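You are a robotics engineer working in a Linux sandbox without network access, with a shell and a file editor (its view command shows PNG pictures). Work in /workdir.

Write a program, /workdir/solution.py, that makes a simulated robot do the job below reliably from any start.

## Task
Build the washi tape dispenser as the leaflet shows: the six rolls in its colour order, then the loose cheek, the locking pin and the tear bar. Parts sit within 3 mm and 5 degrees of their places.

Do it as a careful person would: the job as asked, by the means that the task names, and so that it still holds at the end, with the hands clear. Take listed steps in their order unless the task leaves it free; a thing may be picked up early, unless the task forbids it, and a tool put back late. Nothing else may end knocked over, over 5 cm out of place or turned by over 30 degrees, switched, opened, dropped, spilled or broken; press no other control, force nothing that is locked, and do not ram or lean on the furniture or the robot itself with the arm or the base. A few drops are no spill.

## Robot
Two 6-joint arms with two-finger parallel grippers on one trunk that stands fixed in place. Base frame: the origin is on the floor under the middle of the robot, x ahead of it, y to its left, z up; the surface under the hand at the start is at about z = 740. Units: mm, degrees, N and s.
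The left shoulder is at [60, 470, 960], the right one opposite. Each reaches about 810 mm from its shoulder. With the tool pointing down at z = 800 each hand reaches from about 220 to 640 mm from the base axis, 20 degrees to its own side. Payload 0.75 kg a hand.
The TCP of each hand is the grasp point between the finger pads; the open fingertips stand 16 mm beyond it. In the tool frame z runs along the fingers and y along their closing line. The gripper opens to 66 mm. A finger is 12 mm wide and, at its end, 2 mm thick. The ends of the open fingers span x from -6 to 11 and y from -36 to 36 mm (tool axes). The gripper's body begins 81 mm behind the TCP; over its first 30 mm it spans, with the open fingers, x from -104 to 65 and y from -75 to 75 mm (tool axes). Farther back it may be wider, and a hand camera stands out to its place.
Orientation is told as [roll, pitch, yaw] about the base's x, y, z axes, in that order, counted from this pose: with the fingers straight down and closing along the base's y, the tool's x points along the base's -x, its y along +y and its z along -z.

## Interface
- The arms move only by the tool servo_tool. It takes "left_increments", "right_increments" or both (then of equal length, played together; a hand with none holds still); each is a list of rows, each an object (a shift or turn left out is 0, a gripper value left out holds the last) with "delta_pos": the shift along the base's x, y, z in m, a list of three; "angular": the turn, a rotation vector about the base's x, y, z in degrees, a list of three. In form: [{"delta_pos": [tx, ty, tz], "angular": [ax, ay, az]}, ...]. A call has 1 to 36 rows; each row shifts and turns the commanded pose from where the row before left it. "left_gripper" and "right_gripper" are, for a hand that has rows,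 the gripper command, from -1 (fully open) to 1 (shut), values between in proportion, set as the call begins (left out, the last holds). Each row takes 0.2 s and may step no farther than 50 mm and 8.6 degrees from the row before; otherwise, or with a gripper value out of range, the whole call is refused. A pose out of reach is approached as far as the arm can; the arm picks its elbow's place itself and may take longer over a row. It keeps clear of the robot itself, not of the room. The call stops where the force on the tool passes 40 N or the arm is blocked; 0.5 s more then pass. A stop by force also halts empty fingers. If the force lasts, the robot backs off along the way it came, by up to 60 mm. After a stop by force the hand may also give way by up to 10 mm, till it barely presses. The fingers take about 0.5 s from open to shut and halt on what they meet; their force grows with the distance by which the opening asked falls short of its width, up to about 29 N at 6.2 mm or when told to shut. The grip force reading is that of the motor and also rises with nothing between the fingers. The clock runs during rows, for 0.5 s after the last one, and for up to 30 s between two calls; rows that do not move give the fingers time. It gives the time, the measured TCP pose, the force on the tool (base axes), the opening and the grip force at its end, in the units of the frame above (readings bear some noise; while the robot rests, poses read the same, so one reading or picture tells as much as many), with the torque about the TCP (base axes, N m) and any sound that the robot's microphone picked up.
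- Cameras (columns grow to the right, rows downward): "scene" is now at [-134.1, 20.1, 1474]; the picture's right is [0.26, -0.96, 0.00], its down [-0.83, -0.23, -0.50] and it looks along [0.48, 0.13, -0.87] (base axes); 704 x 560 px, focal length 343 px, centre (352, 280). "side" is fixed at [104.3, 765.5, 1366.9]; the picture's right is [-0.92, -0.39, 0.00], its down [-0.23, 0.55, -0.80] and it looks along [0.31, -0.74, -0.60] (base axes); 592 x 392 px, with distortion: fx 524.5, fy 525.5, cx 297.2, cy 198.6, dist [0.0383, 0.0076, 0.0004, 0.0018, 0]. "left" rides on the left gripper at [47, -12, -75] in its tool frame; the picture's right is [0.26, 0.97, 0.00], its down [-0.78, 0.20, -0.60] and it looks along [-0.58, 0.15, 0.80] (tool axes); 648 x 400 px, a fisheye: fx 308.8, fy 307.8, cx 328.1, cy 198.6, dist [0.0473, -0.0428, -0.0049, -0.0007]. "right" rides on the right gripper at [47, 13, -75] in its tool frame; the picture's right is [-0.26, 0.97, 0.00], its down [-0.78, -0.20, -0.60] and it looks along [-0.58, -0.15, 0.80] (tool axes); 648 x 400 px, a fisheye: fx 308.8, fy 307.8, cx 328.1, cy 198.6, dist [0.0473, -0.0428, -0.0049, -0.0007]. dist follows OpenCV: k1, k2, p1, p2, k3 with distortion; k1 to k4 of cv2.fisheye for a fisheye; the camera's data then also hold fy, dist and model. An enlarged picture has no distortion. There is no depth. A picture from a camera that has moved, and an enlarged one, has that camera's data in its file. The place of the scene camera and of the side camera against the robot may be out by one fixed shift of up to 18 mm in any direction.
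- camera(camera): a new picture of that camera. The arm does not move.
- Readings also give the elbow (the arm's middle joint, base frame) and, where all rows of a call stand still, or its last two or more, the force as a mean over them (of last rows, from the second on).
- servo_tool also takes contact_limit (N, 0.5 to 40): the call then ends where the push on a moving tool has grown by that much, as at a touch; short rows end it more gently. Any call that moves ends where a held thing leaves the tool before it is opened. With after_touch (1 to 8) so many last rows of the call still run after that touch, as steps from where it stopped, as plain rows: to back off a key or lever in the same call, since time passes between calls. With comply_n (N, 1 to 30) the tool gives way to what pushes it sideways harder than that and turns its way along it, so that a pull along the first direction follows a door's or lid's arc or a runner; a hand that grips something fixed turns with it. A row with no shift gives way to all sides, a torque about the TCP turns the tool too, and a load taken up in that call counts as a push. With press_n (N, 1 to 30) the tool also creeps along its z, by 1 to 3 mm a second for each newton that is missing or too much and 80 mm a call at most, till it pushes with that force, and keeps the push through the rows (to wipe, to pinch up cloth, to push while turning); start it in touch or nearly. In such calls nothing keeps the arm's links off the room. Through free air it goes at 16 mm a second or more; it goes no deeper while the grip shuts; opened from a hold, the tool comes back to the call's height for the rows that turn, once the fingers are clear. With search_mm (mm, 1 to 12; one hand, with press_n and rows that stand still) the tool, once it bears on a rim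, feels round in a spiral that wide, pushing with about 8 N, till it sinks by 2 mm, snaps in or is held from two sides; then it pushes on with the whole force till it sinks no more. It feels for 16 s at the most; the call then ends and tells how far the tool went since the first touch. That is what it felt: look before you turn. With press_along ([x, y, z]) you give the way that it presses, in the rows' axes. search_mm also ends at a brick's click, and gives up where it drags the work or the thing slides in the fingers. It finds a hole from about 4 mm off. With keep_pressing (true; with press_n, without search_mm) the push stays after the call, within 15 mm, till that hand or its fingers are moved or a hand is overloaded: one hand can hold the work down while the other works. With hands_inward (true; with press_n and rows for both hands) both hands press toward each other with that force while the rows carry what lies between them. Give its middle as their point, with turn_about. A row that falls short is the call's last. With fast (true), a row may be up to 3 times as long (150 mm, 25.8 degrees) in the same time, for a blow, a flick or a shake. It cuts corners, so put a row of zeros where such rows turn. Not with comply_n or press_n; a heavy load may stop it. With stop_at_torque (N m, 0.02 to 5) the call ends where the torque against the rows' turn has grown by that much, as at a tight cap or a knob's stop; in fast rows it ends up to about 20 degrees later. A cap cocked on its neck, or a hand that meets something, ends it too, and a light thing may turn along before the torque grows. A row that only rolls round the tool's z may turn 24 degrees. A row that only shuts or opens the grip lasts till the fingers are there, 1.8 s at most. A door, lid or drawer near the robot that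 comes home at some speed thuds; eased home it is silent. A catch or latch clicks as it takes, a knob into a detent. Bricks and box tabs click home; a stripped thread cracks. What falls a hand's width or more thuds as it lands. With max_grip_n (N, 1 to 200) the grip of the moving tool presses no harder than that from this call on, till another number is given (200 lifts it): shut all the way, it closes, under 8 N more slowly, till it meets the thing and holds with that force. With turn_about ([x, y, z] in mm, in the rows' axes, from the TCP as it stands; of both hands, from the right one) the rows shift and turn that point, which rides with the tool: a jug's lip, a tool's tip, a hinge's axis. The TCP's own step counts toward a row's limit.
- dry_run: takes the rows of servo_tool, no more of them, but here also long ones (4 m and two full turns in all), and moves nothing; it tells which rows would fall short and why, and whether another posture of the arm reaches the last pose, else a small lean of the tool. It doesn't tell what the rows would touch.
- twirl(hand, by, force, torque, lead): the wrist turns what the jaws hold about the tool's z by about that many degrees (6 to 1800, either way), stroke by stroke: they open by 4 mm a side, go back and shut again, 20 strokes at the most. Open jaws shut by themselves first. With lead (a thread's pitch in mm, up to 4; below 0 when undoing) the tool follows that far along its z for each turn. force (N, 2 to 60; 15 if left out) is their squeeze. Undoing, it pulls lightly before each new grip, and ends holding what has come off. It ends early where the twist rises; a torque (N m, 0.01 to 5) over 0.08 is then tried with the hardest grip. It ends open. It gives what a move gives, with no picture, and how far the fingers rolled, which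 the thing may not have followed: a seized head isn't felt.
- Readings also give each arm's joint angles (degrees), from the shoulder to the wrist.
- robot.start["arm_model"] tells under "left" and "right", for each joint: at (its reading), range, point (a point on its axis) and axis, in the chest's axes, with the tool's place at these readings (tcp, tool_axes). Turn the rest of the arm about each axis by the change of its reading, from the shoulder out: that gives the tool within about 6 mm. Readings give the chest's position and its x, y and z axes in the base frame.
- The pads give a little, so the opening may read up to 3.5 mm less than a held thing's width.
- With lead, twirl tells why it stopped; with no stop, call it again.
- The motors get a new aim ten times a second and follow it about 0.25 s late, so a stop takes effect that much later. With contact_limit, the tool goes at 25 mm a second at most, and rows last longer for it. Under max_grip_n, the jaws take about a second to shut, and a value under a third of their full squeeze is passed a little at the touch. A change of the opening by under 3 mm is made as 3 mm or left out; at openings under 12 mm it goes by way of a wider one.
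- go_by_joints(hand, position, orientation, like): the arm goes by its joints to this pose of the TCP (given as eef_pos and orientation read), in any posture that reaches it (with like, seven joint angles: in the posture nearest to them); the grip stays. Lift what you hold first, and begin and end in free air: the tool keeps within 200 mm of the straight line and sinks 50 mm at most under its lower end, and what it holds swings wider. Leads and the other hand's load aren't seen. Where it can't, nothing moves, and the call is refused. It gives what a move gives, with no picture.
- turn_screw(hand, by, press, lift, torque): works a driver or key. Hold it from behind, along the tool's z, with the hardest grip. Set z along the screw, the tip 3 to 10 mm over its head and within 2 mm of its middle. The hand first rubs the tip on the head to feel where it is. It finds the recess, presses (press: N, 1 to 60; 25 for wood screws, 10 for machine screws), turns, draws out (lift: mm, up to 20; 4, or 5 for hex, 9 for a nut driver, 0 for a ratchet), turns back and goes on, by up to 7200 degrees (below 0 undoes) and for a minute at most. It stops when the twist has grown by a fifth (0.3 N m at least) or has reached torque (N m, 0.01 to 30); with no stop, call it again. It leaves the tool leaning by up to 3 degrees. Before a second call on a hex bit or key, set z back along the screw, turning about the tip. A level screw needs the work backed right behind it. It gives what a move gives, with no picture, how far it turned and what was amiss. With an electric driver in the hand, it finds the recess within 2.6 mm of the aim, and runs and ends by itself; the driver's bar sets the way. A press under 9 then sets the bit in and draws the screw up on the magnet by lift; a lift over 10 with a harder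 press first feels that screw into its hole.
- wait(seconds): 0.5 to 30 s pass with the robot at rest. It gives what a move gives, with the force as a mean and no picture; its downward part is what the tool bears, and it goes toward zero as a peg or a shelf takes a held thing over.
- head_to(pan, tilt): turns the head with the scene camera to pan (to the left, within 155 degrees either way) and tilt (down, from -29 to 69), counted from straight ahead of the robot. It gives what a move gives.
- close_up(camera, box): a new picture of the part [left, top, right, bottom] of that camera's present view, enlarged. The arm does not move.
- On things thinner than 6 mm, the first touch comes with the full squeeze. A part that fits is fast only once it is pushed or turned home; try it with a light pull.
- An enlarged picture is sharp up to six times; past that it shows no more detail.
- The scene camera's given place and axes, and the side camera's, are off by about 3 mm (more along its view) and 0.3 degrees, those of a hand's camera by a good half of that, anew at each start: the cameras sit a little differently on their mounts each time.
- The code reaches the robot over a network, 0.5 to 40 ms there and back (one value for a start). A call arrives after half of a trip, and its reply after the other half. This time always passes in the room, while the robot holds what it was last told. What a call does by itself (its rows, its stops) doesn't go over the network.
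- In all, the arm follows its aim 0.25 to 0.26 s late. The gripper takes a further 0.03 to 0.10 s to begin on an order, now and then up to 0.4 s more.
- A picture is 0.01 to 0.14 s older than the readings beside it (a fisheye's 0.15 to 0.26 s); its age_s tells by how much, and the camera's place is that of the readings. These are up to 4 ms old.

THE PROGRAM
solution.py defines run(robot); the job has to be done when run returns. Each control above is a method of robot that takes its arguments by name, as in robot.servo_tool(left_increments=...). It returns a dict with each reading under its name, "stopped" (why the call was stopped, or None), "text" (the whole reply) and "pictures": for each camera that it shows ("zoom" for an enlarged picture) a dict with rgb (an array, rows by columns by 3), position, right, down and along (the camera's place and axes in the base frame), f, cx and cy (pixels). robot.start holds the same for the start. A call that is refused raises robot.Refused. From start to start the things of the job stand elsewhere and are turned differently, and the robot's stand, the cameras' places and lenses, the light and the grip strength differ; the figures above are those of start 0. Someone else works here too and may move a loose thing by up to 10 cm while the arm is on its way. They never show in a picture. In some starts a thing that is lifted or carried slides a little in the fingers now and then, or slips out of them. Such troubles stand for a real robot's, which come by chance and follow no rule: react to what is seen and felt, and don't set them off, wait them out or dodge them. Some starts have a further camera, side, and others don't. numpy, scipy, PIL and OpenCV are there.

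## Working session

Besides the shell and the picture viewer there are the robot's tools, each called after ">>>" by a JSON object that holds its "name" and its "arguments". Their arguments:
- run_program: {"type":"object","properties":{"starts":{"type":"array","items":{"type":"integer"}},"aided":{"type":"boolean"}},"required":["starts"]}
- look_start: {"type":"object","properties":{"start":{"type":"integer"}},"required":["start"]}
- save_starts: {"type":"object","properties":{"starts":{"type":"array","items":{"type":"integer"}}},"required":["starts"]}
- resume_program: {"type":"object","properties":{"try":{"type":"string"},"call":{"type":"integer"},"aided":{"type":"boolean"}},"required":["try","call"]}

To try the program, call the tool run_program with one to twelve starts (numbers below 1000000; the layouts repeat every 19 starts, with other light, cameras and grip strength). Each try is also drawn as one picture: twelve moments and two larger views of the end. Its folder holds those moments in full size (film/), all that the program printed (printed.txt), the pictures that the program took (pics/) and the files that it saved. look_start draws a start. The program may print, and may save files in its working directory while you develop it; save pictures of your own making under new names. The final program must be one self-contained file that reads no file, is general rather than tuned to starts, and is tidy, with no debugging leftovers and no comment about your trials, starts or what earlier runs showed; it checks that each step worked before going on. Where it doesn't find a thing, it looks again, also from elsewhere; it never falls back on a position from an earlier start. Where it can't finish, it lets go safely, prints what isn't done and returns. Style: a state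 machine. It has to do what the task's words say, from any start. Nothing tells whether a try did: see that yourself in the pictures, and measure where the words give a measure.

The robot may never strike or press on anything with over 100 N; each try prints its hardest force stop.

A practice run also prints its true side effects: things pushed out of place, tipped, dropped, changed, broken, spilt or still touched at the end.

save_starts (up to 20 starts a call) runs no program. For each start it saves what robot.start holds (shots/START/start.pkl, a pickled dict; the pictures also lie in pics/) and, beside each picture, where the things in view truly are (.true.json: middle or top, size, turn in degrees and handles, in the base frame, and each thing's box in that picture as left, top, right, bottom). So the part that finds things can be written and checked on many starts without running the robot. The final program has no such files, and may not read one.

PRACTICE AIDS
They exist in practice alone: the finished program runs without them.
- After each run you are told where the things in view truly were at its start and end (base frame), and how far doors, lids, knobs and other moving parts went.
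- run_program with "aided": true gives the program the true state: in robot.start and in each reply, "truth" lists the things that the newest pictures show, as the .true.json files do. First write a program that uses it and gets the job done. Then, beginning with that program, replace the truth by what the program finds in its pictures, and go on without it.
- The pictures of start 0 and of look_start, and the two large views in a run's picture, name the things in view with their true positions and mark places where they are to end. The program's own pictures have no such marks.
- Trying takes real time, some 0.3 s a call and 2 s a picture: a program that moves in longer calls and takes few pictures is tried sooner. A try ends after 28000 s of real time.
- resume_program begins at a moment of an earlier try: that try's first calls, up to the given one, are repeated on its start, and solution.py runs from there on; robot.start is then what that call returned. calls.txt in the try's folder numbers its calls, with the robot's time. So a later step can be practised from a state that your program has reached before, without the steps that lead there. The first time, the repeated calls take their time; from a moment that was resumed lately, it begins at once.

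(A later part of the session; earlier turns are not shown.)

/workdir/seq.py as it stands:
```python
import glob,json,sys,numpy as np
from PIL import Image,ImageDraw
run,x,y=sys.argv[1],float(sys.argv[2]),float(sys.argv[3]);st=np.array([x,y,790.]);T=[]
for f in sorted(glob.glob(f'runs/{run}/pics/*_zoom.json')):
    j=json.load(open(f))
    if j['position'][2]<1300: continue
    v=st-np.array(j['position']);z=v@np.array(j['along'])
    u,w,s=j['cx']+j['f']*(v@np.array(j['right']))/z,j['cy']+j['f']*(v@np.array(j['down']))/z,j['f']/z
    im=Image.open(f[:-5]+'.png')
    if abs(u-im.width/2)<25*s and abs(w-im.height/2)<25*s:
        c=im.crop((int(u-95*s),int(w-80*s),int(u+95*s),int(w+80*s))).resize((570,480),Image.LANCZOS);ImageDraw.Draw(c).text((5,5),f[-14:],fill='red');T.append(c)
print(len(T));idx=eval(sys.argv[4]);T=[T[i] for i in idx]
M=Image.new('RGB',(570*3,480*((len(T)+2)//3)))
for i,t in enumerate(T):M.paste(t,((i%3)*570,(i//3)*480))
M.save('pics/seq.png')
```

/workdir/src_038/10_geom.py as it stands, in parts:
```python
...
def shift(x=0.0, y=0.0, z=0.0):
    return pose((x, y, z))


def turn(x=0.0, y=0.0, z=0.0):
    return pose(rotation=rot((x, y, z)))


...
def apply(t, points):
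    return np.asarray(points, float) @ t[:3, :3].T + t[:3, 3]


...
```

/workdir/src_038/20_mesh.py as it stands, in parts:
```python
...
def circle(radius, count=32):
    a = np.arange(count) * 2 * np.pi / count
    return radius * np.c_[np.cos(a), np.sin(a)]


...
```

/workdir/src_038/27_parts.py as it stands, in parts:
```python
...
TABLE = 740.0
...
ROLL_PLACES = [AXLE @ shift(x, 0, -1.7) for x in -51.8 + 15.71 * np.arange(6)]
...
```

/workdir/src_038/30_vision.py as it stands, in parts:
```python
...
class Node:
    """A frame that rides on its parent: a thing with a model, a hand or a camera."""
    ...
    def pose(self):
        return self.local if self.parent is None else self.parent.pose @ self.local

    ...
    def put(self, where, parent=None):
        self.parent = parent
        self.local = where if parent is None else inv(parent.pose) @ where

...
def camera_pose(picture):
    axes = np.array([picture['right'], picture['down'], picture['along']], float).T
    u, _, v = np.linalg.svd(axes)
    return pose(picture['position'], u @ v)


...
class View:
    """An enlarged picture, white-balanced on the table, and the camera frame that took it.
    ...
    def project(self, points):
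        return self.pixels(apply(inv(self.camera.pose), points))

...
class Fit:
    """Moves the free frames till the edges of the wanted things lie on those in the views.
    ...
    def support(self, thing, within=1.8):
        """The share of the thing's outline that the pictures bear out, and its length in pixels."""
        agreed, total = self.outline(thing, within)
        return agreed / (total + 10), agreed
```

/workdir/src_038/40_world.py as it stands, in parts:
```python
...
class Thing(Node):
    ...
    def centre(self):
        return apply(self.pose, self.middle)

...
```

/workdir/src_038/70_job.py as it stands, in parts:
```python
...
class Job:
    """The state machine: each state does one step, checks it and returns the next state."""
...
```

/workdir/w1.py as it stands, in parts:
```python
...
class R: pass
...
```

View /workdir/pics/seq.png

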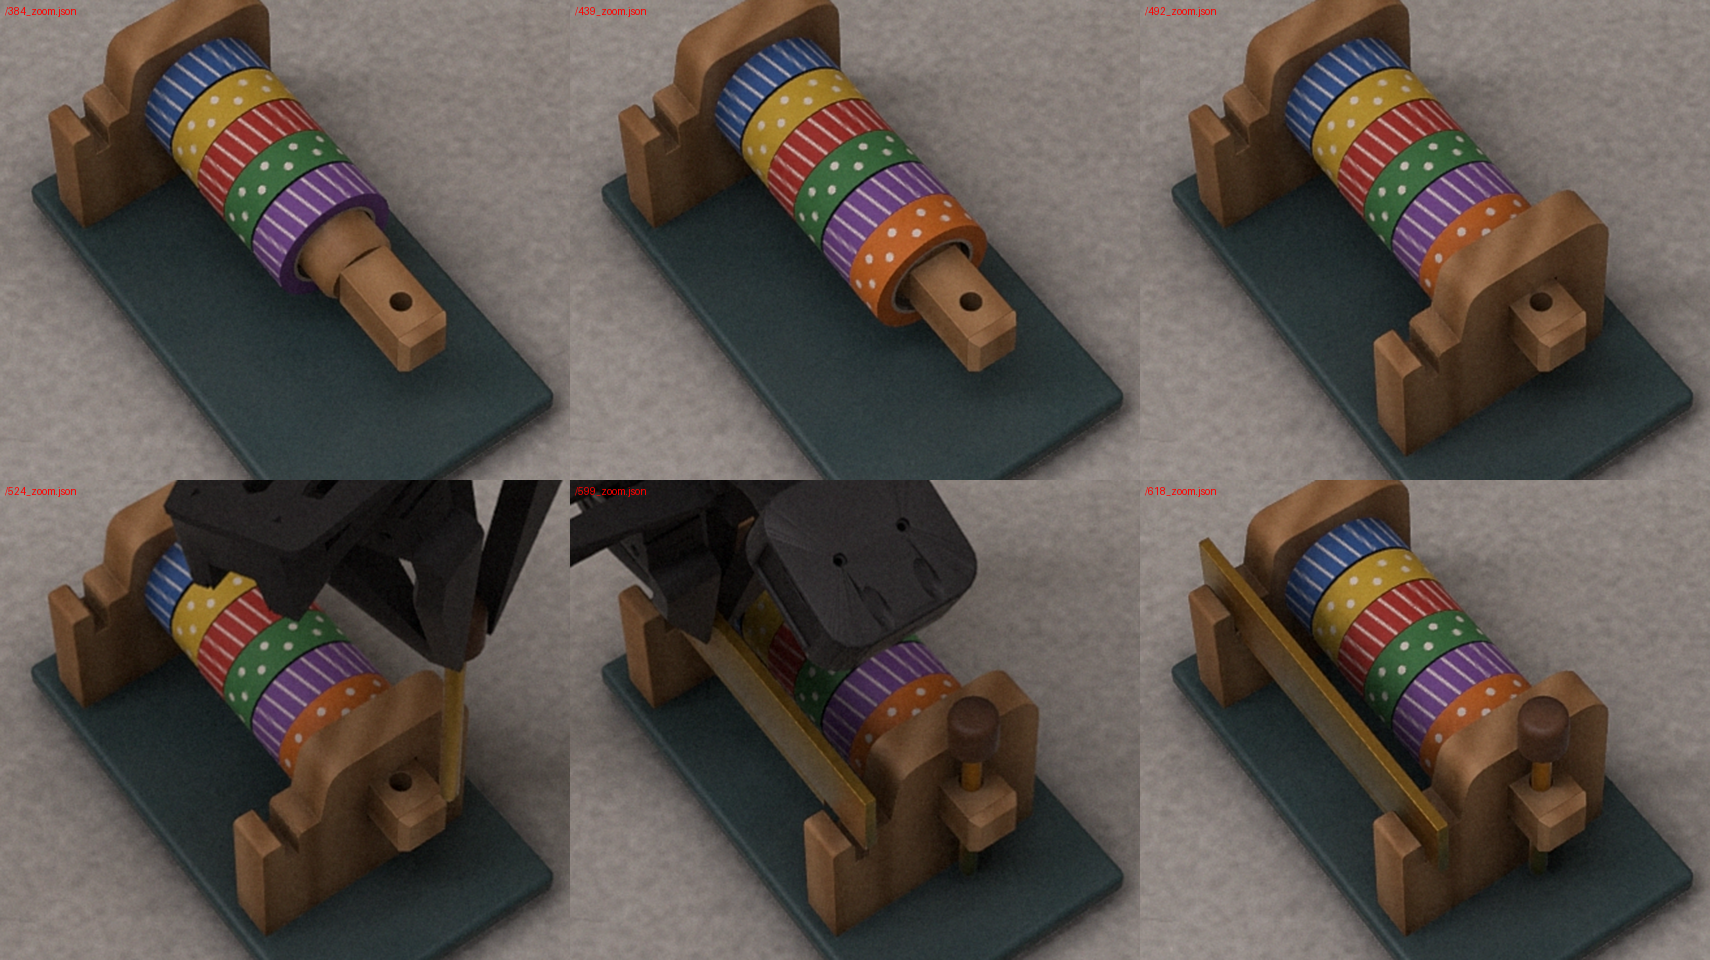

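```bash
cd /workdir && sed -n 1,140p src/30_vision.py | grep -n "class \|def " ; grep -n "class Fit" -A60 src/30_vision.py | head -90; cat w1.py; grep -n "def view_of" -A22 src/40_world.py; grep -n "def enlarged" -A16 src/40_world.py
```

```text
3:class Node:
6:    def __init__(self, name, local, parent=None, mesh=None):
10:    def pose(self):
14:    def located(self):
17:    def put(self, where, parent=None):
21:    def rides_on(self, node):
25:def camera_pose(picture):
31:def sample(image, pixels, outside=None):
37:def tones(rgb):
44:def classify(tone):
58:class View:
64:    def __init__(self, picture, camera, white=None):
76:    def plate_shadow(self):
82:    def work_area_tone(self):
88:    def table_tone(self, white):
93:    def pixels(self, local):
96:    def project(self, points):
99:    def on_level(self, pixels, height):
106:    def render(self, things, scale=1.0):
136:    def best_shift(self, things, wanted, limit, scale=0.25):
253:class Fit:
254-    """Moves the free frames till the edges of the wanted things lie on those in the views.
255-
256-    free gives for each frame how far it may be off (mm and degrees, in its parent's axes), counted
257-    from where it is now or from the local pose given for it in origins.
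258-    """
259-
260-    def __init__(self, views, things, wanted, free, reaches=(14, 9, 5, 3), origins=None):
261-        nodes = list(free)
262-        origin = [(origins or {}).get(node, node.local) for node in nodes]
263-        stiffness = 1 / np.maximum(np.concatenate([free[node] for node in nodes]), 1e-3) ** 2
264-        for reach in reaches:
265-            self.contours = [c for view in views for c in view.contours(things, wanted)]
266-            for scale in (reach / 2, reach / 3.5):
267-                for contour in self.contours:
268-                    contour.match(reach)
269-                for _ in range(3):
270-                    normal = np.diag(stiffness)
271-                    pull = stiffness * np.concatenate([change(o, n.local) for o, n in zip(origin, nodes)])
272-                    for contour in self.contours:
273-                        miss, points, slope = contour.misses()
274-                        rows = contour.jacobian(nodes, points, slope)
275-                        weight = 0.5 * contour.weight * contour.quality / (1 + (miss / scale) ** 2) ** 2
276-                        normal += rows.T @ (rows * weight[:, None])
277-                        pull += rows.T @ (weight * miss)
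278-                    for node, step in zip(nodes, np.linalg.solve(normal, -pull).reshape(-1, 6)):
279-                        node.local = changed(node.local, step)
280-        self.doubt = dict(zip(nodes, np.sqrt(np.diag(np.linalg.inv(normal))).reshape(-1, 6)))
281-
282-    def outline(self, thing, within=1.8):
283-        """Pixels of the thing's unhidden outline: those that the pictures bear out, and all of them."""
284-        agreed = total = 0.0
285-        for contour in self.contours:
286-            if contour.thing is thing:
287-                weight = 5 * contour.weight * contour.open * ~contour.plain
288-                agreed += weight @ (contour.quality / (1 + (contour.misses()[0] / within) ** 4))
289-                total += weight.sum()
290-        return agreed, total
291-
292-    def support(self, thing, within=1.8):
293-        """The share of the thing's outline that the pictures bear out, and its length in pixels."""
294-        agreed, total = self.outline(thing, within)
295-        return agreed / (total + 10), agreed
296-
297-
import sys,glob,pickle,numpy as np,os
np.set_printoptions(precision=1,suppress=True,linewidth=200)
exec('\n\n'.join(open(f).read() for f in sorted(glob.glob('/workdir/%s/[1-8]*.py'%os.environ.get('SRC','src')))))
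class R: pass
def state(run,k):
    """job with the things as they were at look number k of the run"""
    r=R(); r.start=pickle.load(open('/workdir/shots/0/start.pkl','rb')); r.Refused=Exception
    job=Job(r); L=pickle.load(open(f'/workdir/runs/{run}/looks.pkl','rb')); v=[x for x in L if x['n']>=k][0]
    for t,(loc,par) in zip(job.head.things,v['things']):
        t.local=loc; t.parent=job.stand if par=='stand' else None
    for a in job.arms:
        b=[x for x in L if x['n']<=v['n'] and x['arm']==a.name]
        if b: a.bias=b[-1]['bias'].copy()
    job.planner.on_table=lambda p:p[...,0]>250
    for c,place,lead in zip(COLOURS,ROLL_PLACES,ROLL_LEADS):
        job.rolls[c].place,job.rolls[c].route=place,roll_route(place[0,3]+lead)
    return job
105:    def view_of(self, point, radius):
106-        """An enlarged picture that holds this ball."""
107-        ball = point + radius * np.vstack([np.eye(3), -np.eye(3)])
108-        for view in self.views:
109-            pixels = view.project(ball)
110-            if (pixels > 0).all() and (pixels < view.size).all():
111-                return view
112-        self.views.append(self.enlarged(point + (ball - point) * 1.15))
113-        return self.views[-1]
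114-
115-    def sightings(self, thing):
116-        """Spots on the table where unexplained patches of the thing's material show, best first."""
117-        view, materials = self.overview(), [thing.kind.material]
118-        if BRASS in materials:  # from afar, thin brass blurs into yellow
119-            materials.append(MATERIALS.index('yellow'))
120-        others = self.known(but=thing)
121-        _, paint, owner = view.render(others)
122-        sheet = np.isin(owner, [k for k, other in enumerate(others) if other.name == 'leaflet'])
123-        told = cv2.dilate(np.uint8(np.isin(paint, materials) | sheet), np.ones((5, 5), np.uint8))
124-        patch = np.uint8((view.share[materials].sum(0) > 0.4) & (told == 0))
125-        patch = cv2.morphologyEx(patch, cv2.MORPH_CLOSE, np.ones((3, 3), np.uint8))
126-        _, _, stats, centres = cv2.connectedComponentsWithStats(patch)
127-        height = apply(thing.kind.lies[0], thing.middle)[2]
93:    def enlarged(self, points):
94-        pixels, size = self.whole.project(points), self.whole.size
95-        half = np.clip((np.ptp(pixels, axis=0) / size).max(), 1 / 6, 1) * size / 2
96-        middle = np.clip((pixels.min(0) + pixels.max(0)) / 2, half, size - half)
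97-        box = [int(round(n)) for n in np.r_[middle - half, middle + half]]
98-        return View(self.robot.close_up(camera='scene', box=box)['pictures']['zoom'], self.camera, self.white)
99-
100-    def overview(self):
101-        if self.wide is None:
102-            self.wide = self.enlarged([(200, 520, TABLE), (200, -520, TABLE), (900, 0, 1050)])
103-        return self.wide
104-
105-    def view_of(self, point, radius):
106-        """An enlarged picture that holds this ball."""
107-        ball = point + radius * np.vstack([np.eye(3), -np.eye(3)])
108-        for view in self.views:
109-            pixels = view.project(ball)
```

```bash
cd /workdir && python3 seq.py 038_start206 348 -11 "[4,5,6,7,8,-1]"
```

```text
18
```

View /workdir/pics/seq.png

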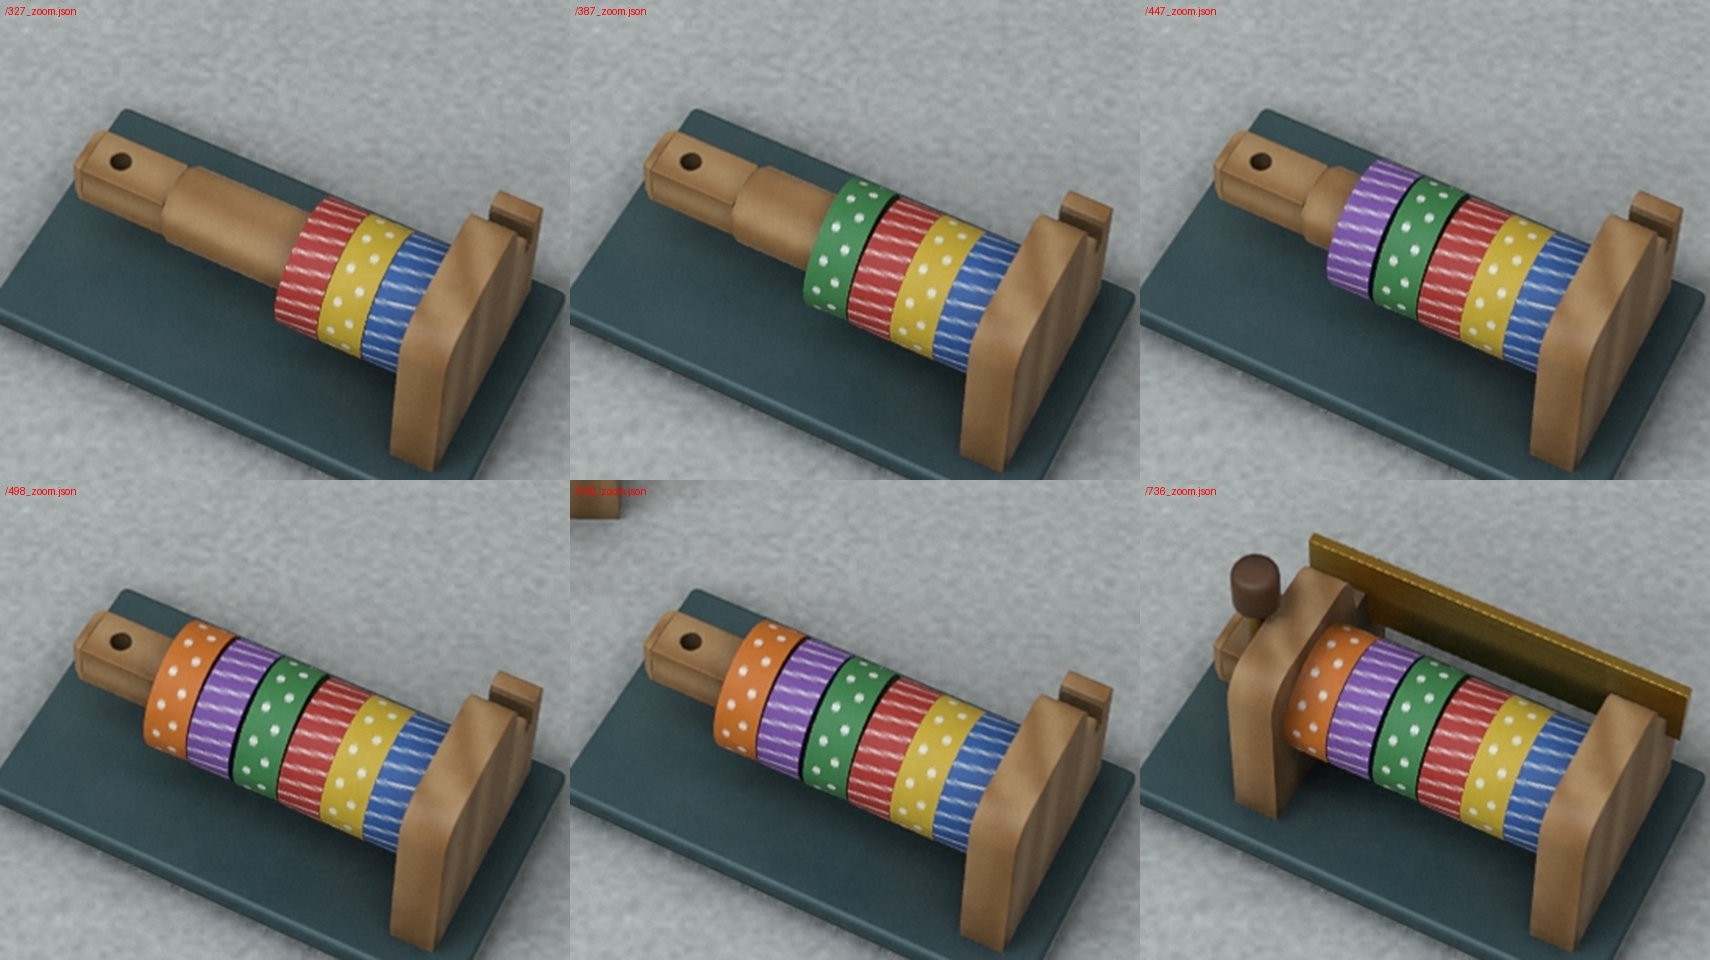

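```bash
cd /workdir && sed -n 58,92p src/30_vision.py; cat > tilt.py <<'E'
import io,contextlib,json
with contextlib.redirect_stdout(io.StringIO()):
    from chk38 import D as D1
from chk39 import D as D2
from w1 import *
from PIL import Image
order=['blue','yellow','red','green','purple','orange']
for run,D in (('038',D1),('039',D2)):
  for k,v in D.items():
    r=R(); r.start=pickle.load(open('/workdir/shots/0/start.pkl','rb')); r.Refused=Exception
    job=Job(r);st=np.array([*v[0][:2],790.]);pic=None;white=None
    for f in sorted(glob.glob(f'runs/{run}_start{k}/pics/*_zoom.json'))[-6:]:
        j=json.load(open(f));d=st-np.array(j['position']);z=d@np.array(j['along'])
        u,w,s=j['cx']+j['f']*(d@np.array(j['right']))/z,j['cy']+j['f']*(d@np.array(j['down']))/z,j['f']/z
        im=Image.open(f[:-5]+'.png').convert('RGB')
        if j['position'][2]>1300 and abs(u-im.width/2)<25*s and abs(w-im.height/2)<25*s: pic=dict(j,rgb=np.array(im))
    cam=Node('c',camera_pose(pic));view=View(pic,cam)
    stand=job.stand;stand.put(shift(*v[0][:2],TABLE)@turn(z=v[0][2]))
    rolls=[job.rolls[c] for c in order]
    for p,pl in zip(rolls,ROLL_PLACES):p.place=pl
    parts=rolls+job.rest
    for p in parts:p.parent,p.local=stand,p.place.copy()
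    things=[stand]+parts
    Fit([view],things,things,{stand:np.array([15,15,15,.5,.5,2.])},(60,40,24,14,9,5,3))
    Fit([view],things,things,{stand:np.array([3,3,3,.5,.5,1.]),**{p:np.array(p.handling.play) for p in parts}},(10,6,4,3))
    base={p:p.local.copy() for p in rolls};out=[];sup=[]
    for p in rolls:
        res=[]
        for a in (-7,7):
            p.local=base[p]@turn(z=a)
            fit=Fit([view],things,[p],{p:np.array([2,.5,.5,0,3,10.])},(10,6,4,3,3))
            res.append(np.degrees(np.arctan2(p.local[1,0],p.local[0,0])))
        sup.append(fit.support(p,2.4)[0]);p.local=base[p];out.append('%+.1f/%+.1f'%tuple(res))
    print(k,' '.join(out),'support %.2f'%min(sup),flush=True)
E
python3 tilt.py
```

```text
class View:
    """An enlarged picture, white-balanced on the table, and the camera frame that took it.

    white is the table's tone in that camera; without it, it is taken from this picture.
    """

    def __init__(self, picture, camera, white=None):
        self.camera, self.rgb = camera, picture['rgb']
        self.f, self.centre = picture['f'], np.array([picture['cx'], picture['cy']]) - 0.5
        self.size = np.array(self.rgb.shape[1::-1])
        self.tone = tones(cv2.GaussianBlur(np.float32(self.rgb), (0, 0), 0.9))
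        self.white = self.work_area_tone() if white is None else white
        self.tone -= self.table_tone(self.white)
        self.share = classify(self.tone)
        shadow = self.plate_shadow()
        self.share[BLACK] -= shadow
        self.share[GREY] += shadow

    def plate_shadow(self):
        """Narrow dark strips beside the stand's plate are table in shadow, not parts of the robot."""
        strips = cv2.morphologyEx(self.share[BLACK], cv2.MORPH_TOPHAT, np.ones((15, 15), np.uint8))
        plate = cv2.erode(np.uint8(self.share[TEAL] > 0.5), np.ones((5, 5), np.uint8))
        return strips * cv2.dilate(plate, np.ones((31, 31), np.uint8))

    def work_area_tone(self):
        v, u = np.mgrid[:self.size[1]:4, :self.size[0]:4].reshape(2, -1)
        x, y, _ = self.on_level(np.c_[u, v], TABLE).T
        tone = self.tone[v, u][(x > 250) & (x < 620) & (np.abs(y) < 450)]
        return np.median(tone[tone[:, 2] > np.percentile(tone[:, 2], 80) - 0.5], 0)

    def table_tone(self, white):
        tone = self.tone[::6, ::6].reshape(-1, 3)
        plain = tone[(np.linalg.norm(tone[:, :2] - white[:2], axis=1) < 0.12) & (tone[:, 2] > white[2] - 0.6)]
        return np.median(plain, 0) if len(plain) > 300 else white

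206 -0.1/+0.2 +0.2/+0.4 +0.1/+0.3 -6.7/+1.5 -3.9/+0.9 -0.2/+0.2 support 0.83
204 -0.7/+0.6 -0.4/-0.0 -1.7/-0.3 -1.3/-0.9 -0.1/+0.1 -0.3/+0.0 support 0.82
211 -0.0/+0.2 +0.1/+0.1 -1.3/-1.3 -0.1/-0.3 -0.1/+0.1 -0.4/+0.6 support 0.73
193 +0.1/+0.3 -0.3/-0.2 +0.1/+3.3 +0.3/+5.0 +0.2/+0.3 +0.1/+0.2 support 0.75
179 +0.4/+1.2 +0.3/+0.4 +1.2/+1.9 -0.0/+0.2 -0.9/+0.6 -0.3/-0.1 support 0.87
183 -0.2/+0.0 +0.0/+0.1 -2.0/-1.9 +0.3/+2.9 +0.1/+0.6 +0.2/+0.5 support 0.76
226 -0.4/+0.1 +0.0/+0.1 +0.1/+0.2 -0.1/+1.8 +1.1/+1.1 -0.2/-0.0 support 0.67
201 -0.1/+0.4 -0.1/+0.0 -2.6/+1.1 -1.3/-0.1 -1.4/-1.3 +0.1/+0.2 support 0.91
191 -0.4/-0.2 +4.1/+4.8 -0.5/+3.7 +0.2/+1.2 -0.1/+0.1 -0.5/+3.2 support 0.80
175 -4.0/-0.1 -0.0/+0.1 -0.3/-0.3 +0.4/+0.5 -0.4/-0.3 -0.3/-0.1 support 0.86
178 +2.2/+0.1 -0.1/-0.0 -1.0/-0.9 +0.2/-0.1 +0.3/+0.4 +2.8/-0.1 support 0.62
181 +0.2/+0.3 +0.3/+0.4 -0.9/-0.3 -1.6/+0.2 +0.0/+0.2 +0.3/+0.4 support 0.93
168 +0.1/+0.2 +0.2/+0.3 +0.1/+0.3 -4.2/+0.1 -4.7/+0.6 -4.9/+0.3 support 0.78
209 -0.4/+0.1 +0.3/+0.4 -1.0/-0.8 +0.4/+0.5 -0.4/-0.2 +0.1/+0.7 support 0.89
195 -0.8/-0.4 -0.4/-0.3 -1.6/-0.9 -1.6/-0.8 -0.0/+0.1 -2.6/-2.3 support 0.89
196 +0.6/+0.8 -0.2/-0.1 +0.2/+2.7 -0.3/+4.7 +0.5/+0.6 -0.4/-0.2 support 0.73
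199 -0.2/-0.1 -0.4/-0.3 -0.3/-0.2 -3.6/-3.5 -0.1/+0.5 -0.0/+0.1 support 0.58
203 -0.6/-0.4 +0.0/+0.2 -0.5/-0.1 -0.2/+0.1 +0.1/+0.3 +0.3/+1.3 support 0.75
205 +2.4/+2.8 +0.5/+0.6 +1.0/+1.9 +0.5/+1.9 +0.1/+0.3 -0.0/+0.3 support 0.78
208 -0.2/-0.0 -0.2/+4.4 +0.0/+0.3 -0.1/+0.1 -0.3/-0.2 -0.7/-0.6 support 0.84
215 -0.6/+0.0 -0.1/-0.0 -0.2/-0.1 -0.9/-0.3 -0.0/+0.0 -3.4/-0.1 support 0.90
223 -0.7/+0.3 -0.3/-0.2 -1.0/-0.7 -1.1/-1.0 -0.0/+0.2 -0.4/-0.0 support 0.90
225 -3.9/-0.1 -0.0/+0.2 -4.0/-0.6 +0.2/+2.9 +0.1/+4.5 -0.2/+0.0 support 0.84
230 +0.0/+0.3 +0.3/+0.4 -0.1/-0.1 -0.7/-0.7 -1.2/-1.2 -0.7/-0.2 support 0.90
```

```bash
cd /workdir && cat > rim.py <<'E'
import json
from w1 import *
from PIL import Image
r=R(); r.start=pickle.load(open('/workdir/shots/0/start.pkl','rb')); r.Refused=Exception
job=Job(r);f='runs/038_start206/pics/736_zoom.json'
pic=dict(json.load(open(f)),rgb=np.array(Image.open(f[:-5]+'.png').convert('RGB')))
view=View(pic,Node('c',camera_pose(pic)));stand=job.stand;stand.put(shift(348,-11,TABLE)@turn(z=63))
rolls=[job.rolls[c] for c in ['blue','yellow','red','green','purple','orange']]
for p,pl in zip(rolls,ROLL_PLACES):p.place=pl
parts=rolls+job.rest
for p in parts:p.parent,p.local=stand,p.place.copy()
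things=[stand]+parts
Fit([view],things,things,{stand:np.array([15,15,15,.5,.5,2.])},(60,40,24,14,9,5,3))
Fit([view],things,things,{stand:np.array([3,3,3,.5,.5,1.]),**{p:np.array([2,.1,.1,0,0,0]) for p in parts}},(10,6,4,3))
g=rolls[3];c=view.project(g.centre[None])[0];Z=5;h=85;x0,y0=int(c[0]-h),int(c[1]-h)
crop=cv2.resize(pic['rgb'][y0:y0+2*h,x0:x0+2*h],None,fx=Z,fy=Z,interpolation=cv2.INTER_CUBIC);T=[]
for a in (0,-9):
    im=crop.copy();W=g.pose@turn(z=a);t=np.radians(np.arange(0,360,5))
    for x in (-7.5,7.5):
        P=apply(W,np.c_[np.full(len(t),x),22*np.cos(t),22*np.sin(t)]);n=(W[:3,:3]@np.c_[0*t,np.cos(t),np.sin(t)].T).T
        for p in view.project(P[((np.array(pic['position'])-P)*n).sum(1)>0]): cv2.circle(im,(int((p[0]-x0+.5)*Z),int((p[1]-y0+.5)*Z)),3,(0,255,255),-1)
    cv2.putText(im,f'{a} deg',(10,40),0,1.2,(255,0,0),2);T.append(im)
Image.fromarray(np.hstack(T)).save('pics/rim.png')
E
python3 rim.py
```

```text
(no output)
```

View /workdir/pics/rim.png

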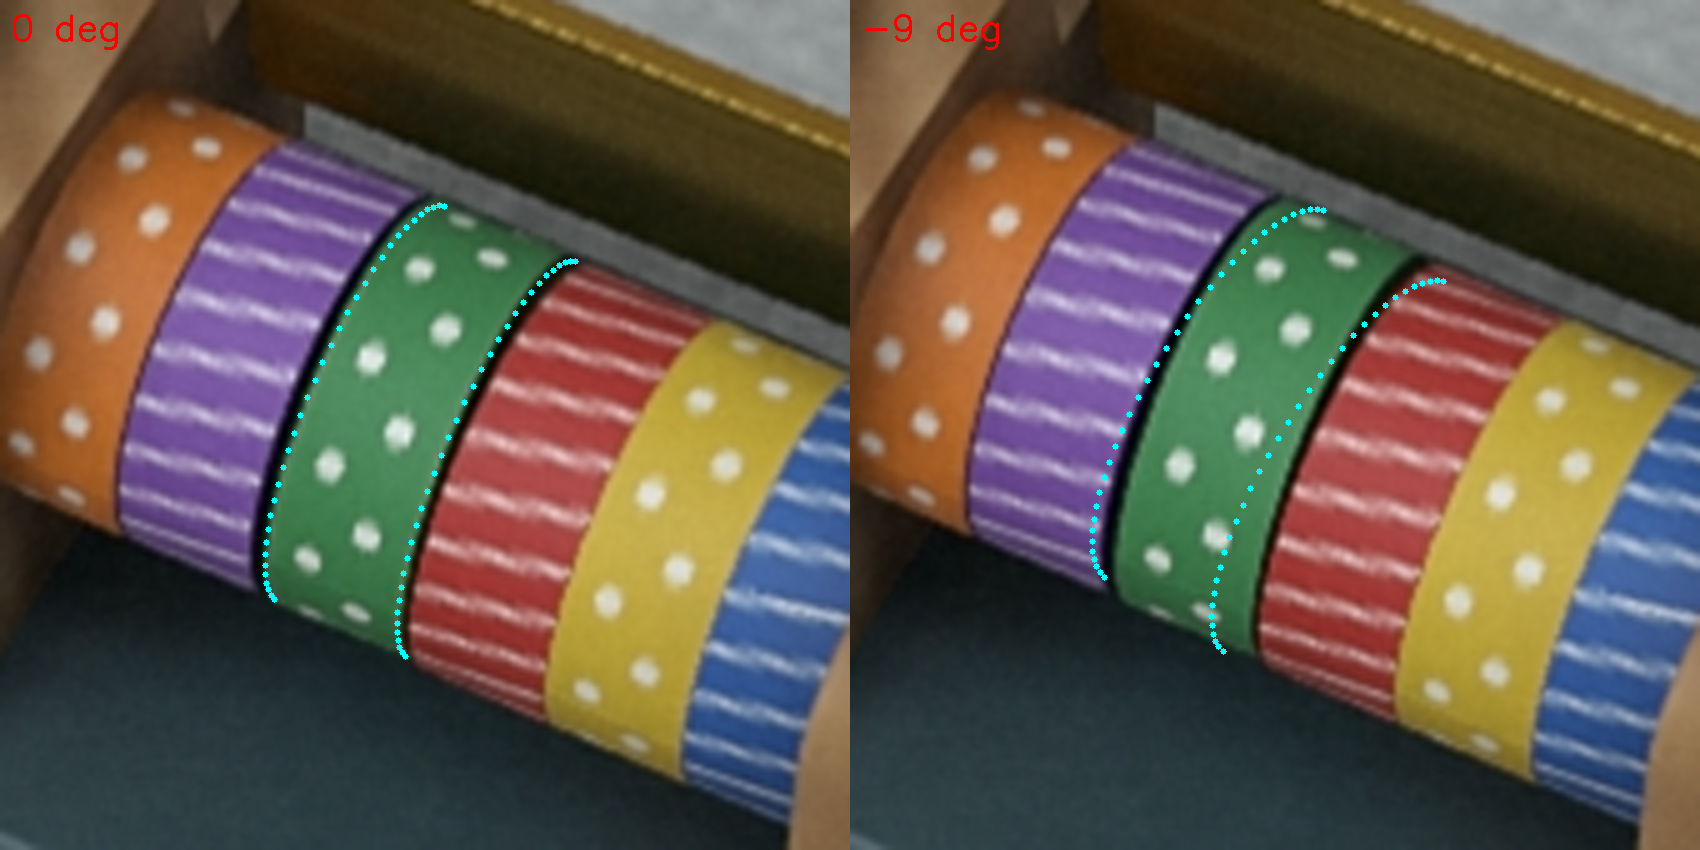

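```bash
cd /workdir && cat > mont39.py <<'E'
import glob,json,numpy as np
from PIL import Image,ImageDraw
from chk39 import D
M=Image.new('RGB',(4*420,3*336))
for i,k in enumerate(D):
    st=np.array([*D[k][0][:2],790.])
    for f in sorted(glob.glob(f'runs/039_start{k}/pics/*_zoom.json'))[-6:]:
        j=json.load(open(f));d=st-np.array(j['position']);z=d@np.array(j['along'])
        u,v,s=j['cx']+j['f']*(d@np.array(j['right']))/z,j['cy']+j['f']*(d@np.array(j['down']))/z,j['f']/z
        im=Image.open(f[:-5]+'.png')
        if j['position'][2]>1300 and abs(u-im.width/2)<25*s and abs(v-im.height/2)<25*s: c=im.crop((int(u-112*s),int(v-90*s),int(u+112*s),int(v+90*s))).resize((420,336),Image.LANCZOS)
    ImageDraw.Draw(c).text((5,5),str(k),fill='red');M.paste(c,((i%4)*420,(i//4)*336))
M.save('pics/end39.png')
M=Image.new('RGB',(4*440,3*350))
for r,k in enumerate((168,203,215)):
    F=[(f,json.load(open(f))) for f in sorted(glob.glob(f'runs/039_start{k}/pics/*_zoom.json'))[:45]]
    hand=[n for n,(f,j) in enumerate(F) if j['position'][2]<1300]
    wide=[n for n,(f,j) in enumerate(F) if j['position'][2]>1300 and abs(j['f']-F[0][1]['f'])<1]
    after=[n for n in wide if n>hand[0]]
    print(k,[F[n][0][-13:-10] for n in hand[:6]],[F[n][0][-13:-10] for n in wide[:4]])
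    for c,n in enumerate([0,hand[0],hand[1],after[0] if after else hand[2]]):
        im=Image.open(F[n][0][:-5]+'.png').convert('RGB');im.thumbnail((440,350));ImageDraw.Draw(im).text((5,5),f'{k} {F[n][0][-13:-10]}',fill='red');M.paste(im,(c*440,r*350))
M.save('pics/moved39.png')
E
python3 mont39.py; grep -il "thud\|left the\|slip" runs/03[89]_start*/calls.txt runs/03[89]_start*/printed.txt; for k in 168 203 215; do echo $k; sed -n 14,30p runs/039_start$k/calls.txt | tr '\n' ';'; echo; done; cmp solution.py runs/039_start230/solution.py && echo final-is-the-one-run; grep -n "open(\|pickle\|FAULT\|DROP\|truth" solution.py
```

```text
168 ['030', '058', '062', '125', '128', '146'] ['007']
203 ['026', '052', '056', '111', '114', '127'] ['008', '022', '042']
215 ['028', '047', '049', '064', '071', '081'] ['008']
168
14 29.1 s close_up;15 29.3 s close_up;16 29.6 s close_up;17 29.9 s close_up;18 30.3 s close_up;19 30.6 s close_up;20 30.9 s close_up;21 31.1 s close_up;22 31.7 s close_up;23 40.4 s servo_tool;24 42.5 s servo_tool;25 42.9 s close_up;26 44.9 s servo_tool;27 46.0 s servo_tool;28 47.2 s servo_tool;29 48.3 s servo_tool;30 49.4 s servo_tool;
203
14 27.9 s close_up;15 28.2 s close_up;16 28.7 s close_up;17 28.9 s close_up;18 29.5 s close_up;19 38.9 s servo_tool;20 41.4 s servo_tool;21 41.8 s close_up;22 44.1 s servo_tool;23 45.2 s servo_tool;24 46.3 s servo_tool;25 47.4 s servo_tool;26 48.6 s servo_tool;27 49.7 s servo_tool;28 50.8 s servo_tool;29 51.9 s servo_tool;30 53.2 s servo_tool;
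215
14 29.5 s close_up;15 29.8 s close_up;16 30.2 s close_up;17 30.4 s close_up;18 30.9 s close_up;19 31.2 s close_up;20 31.7 s close_up;21 40.7 s servo_tool;22 42.7 s servo_tool;23 43.1 s close_up;24 45.1 s servo_tool;25 46.3 s servo_tool;26 47.4 s servo_tool;27 48.6 s servo_tool;28 50.1 s servo_tool;29 57.9 s servo_tool;30 59.7 s servo_tool;
final-is-the-one-run
```

View /workdir/pics/end39.png

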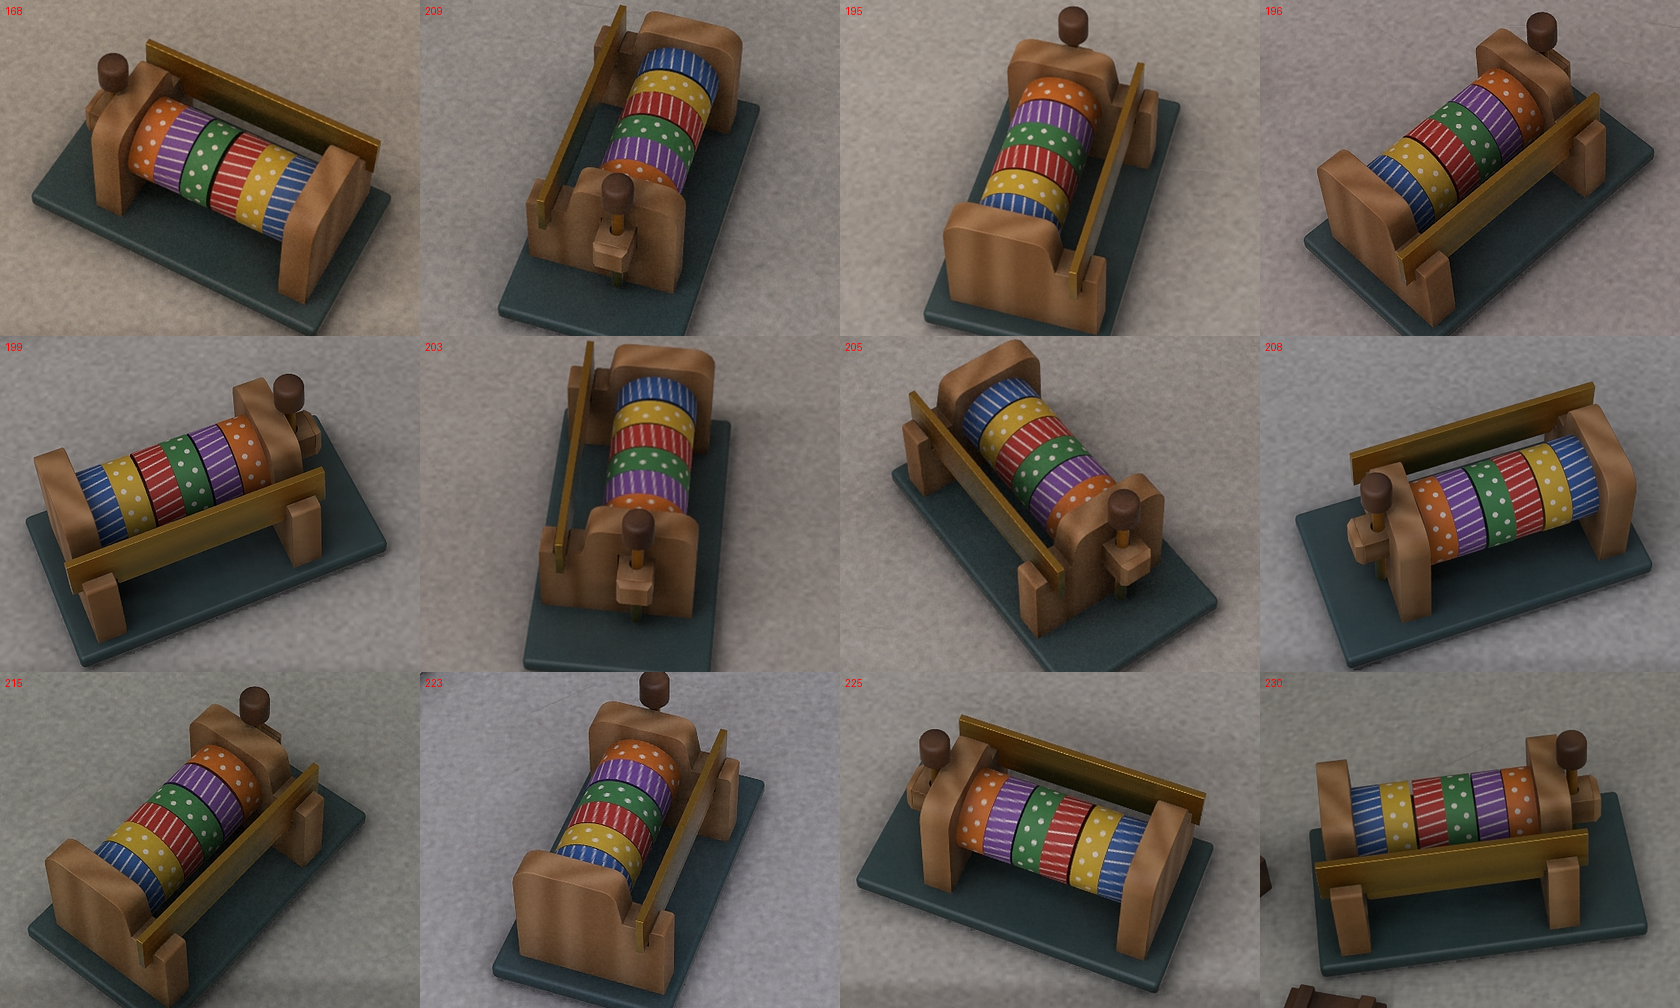

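View /workdir/pics/moved39.png

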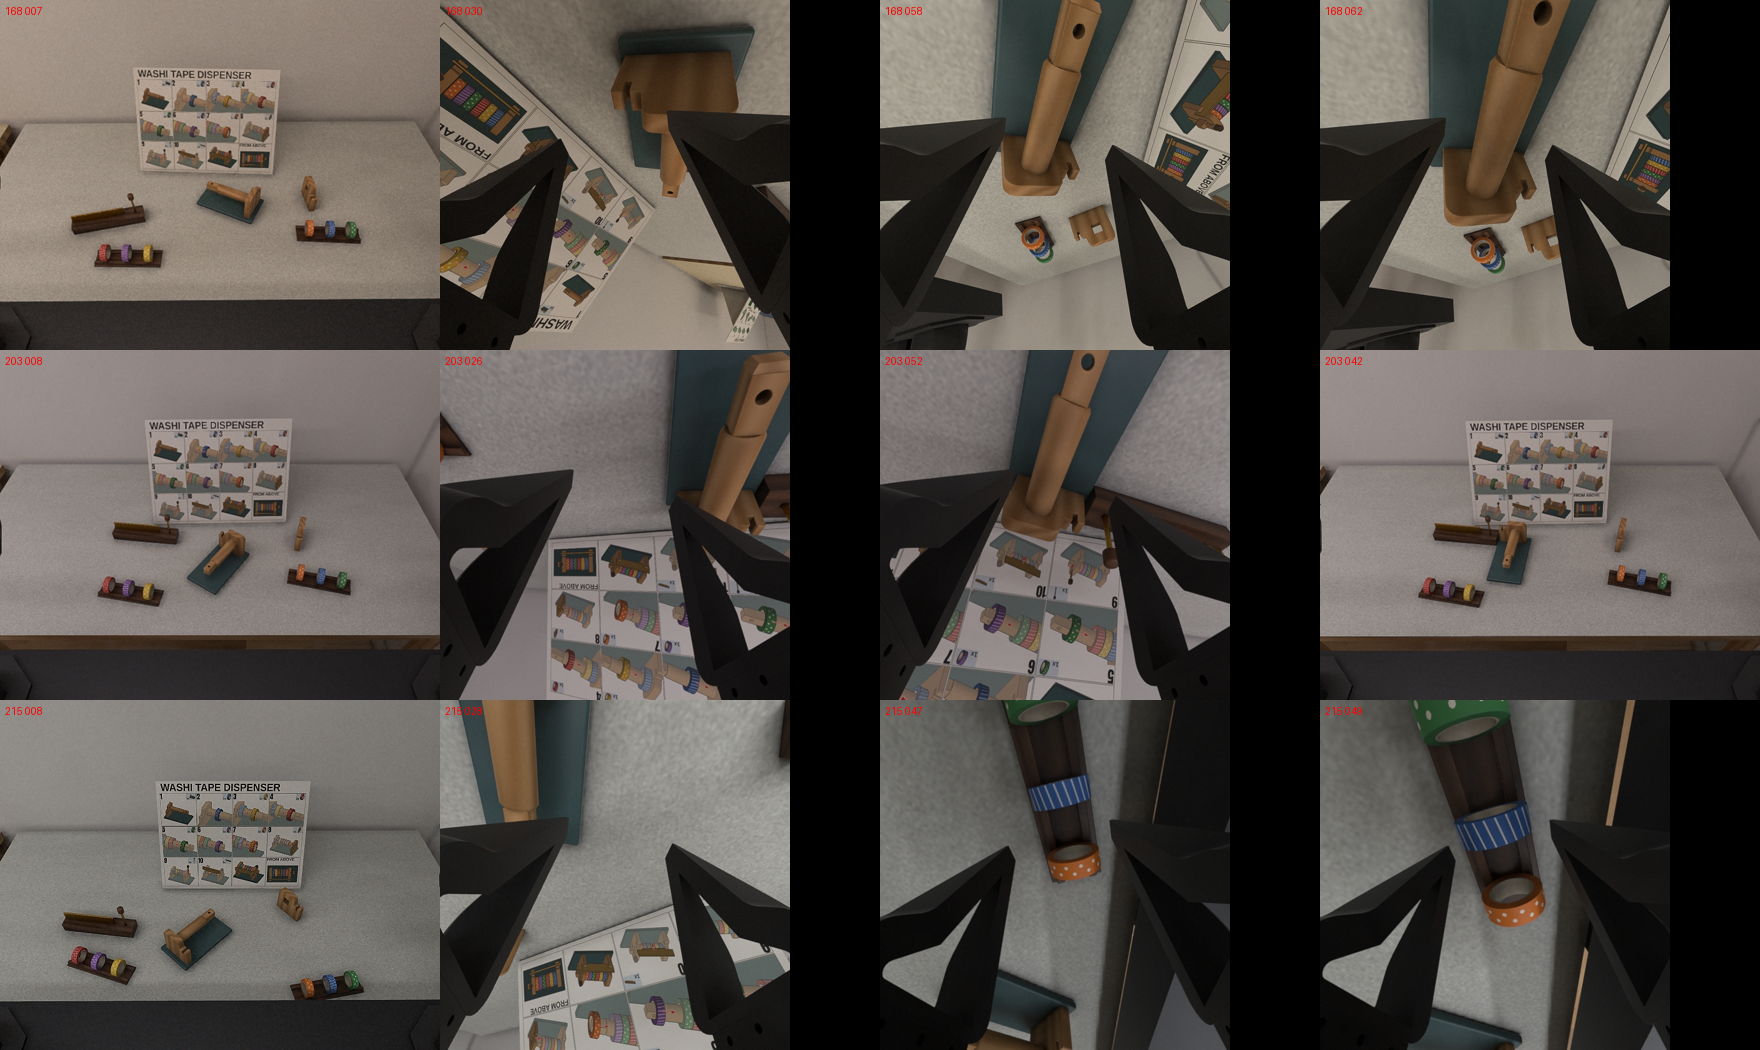

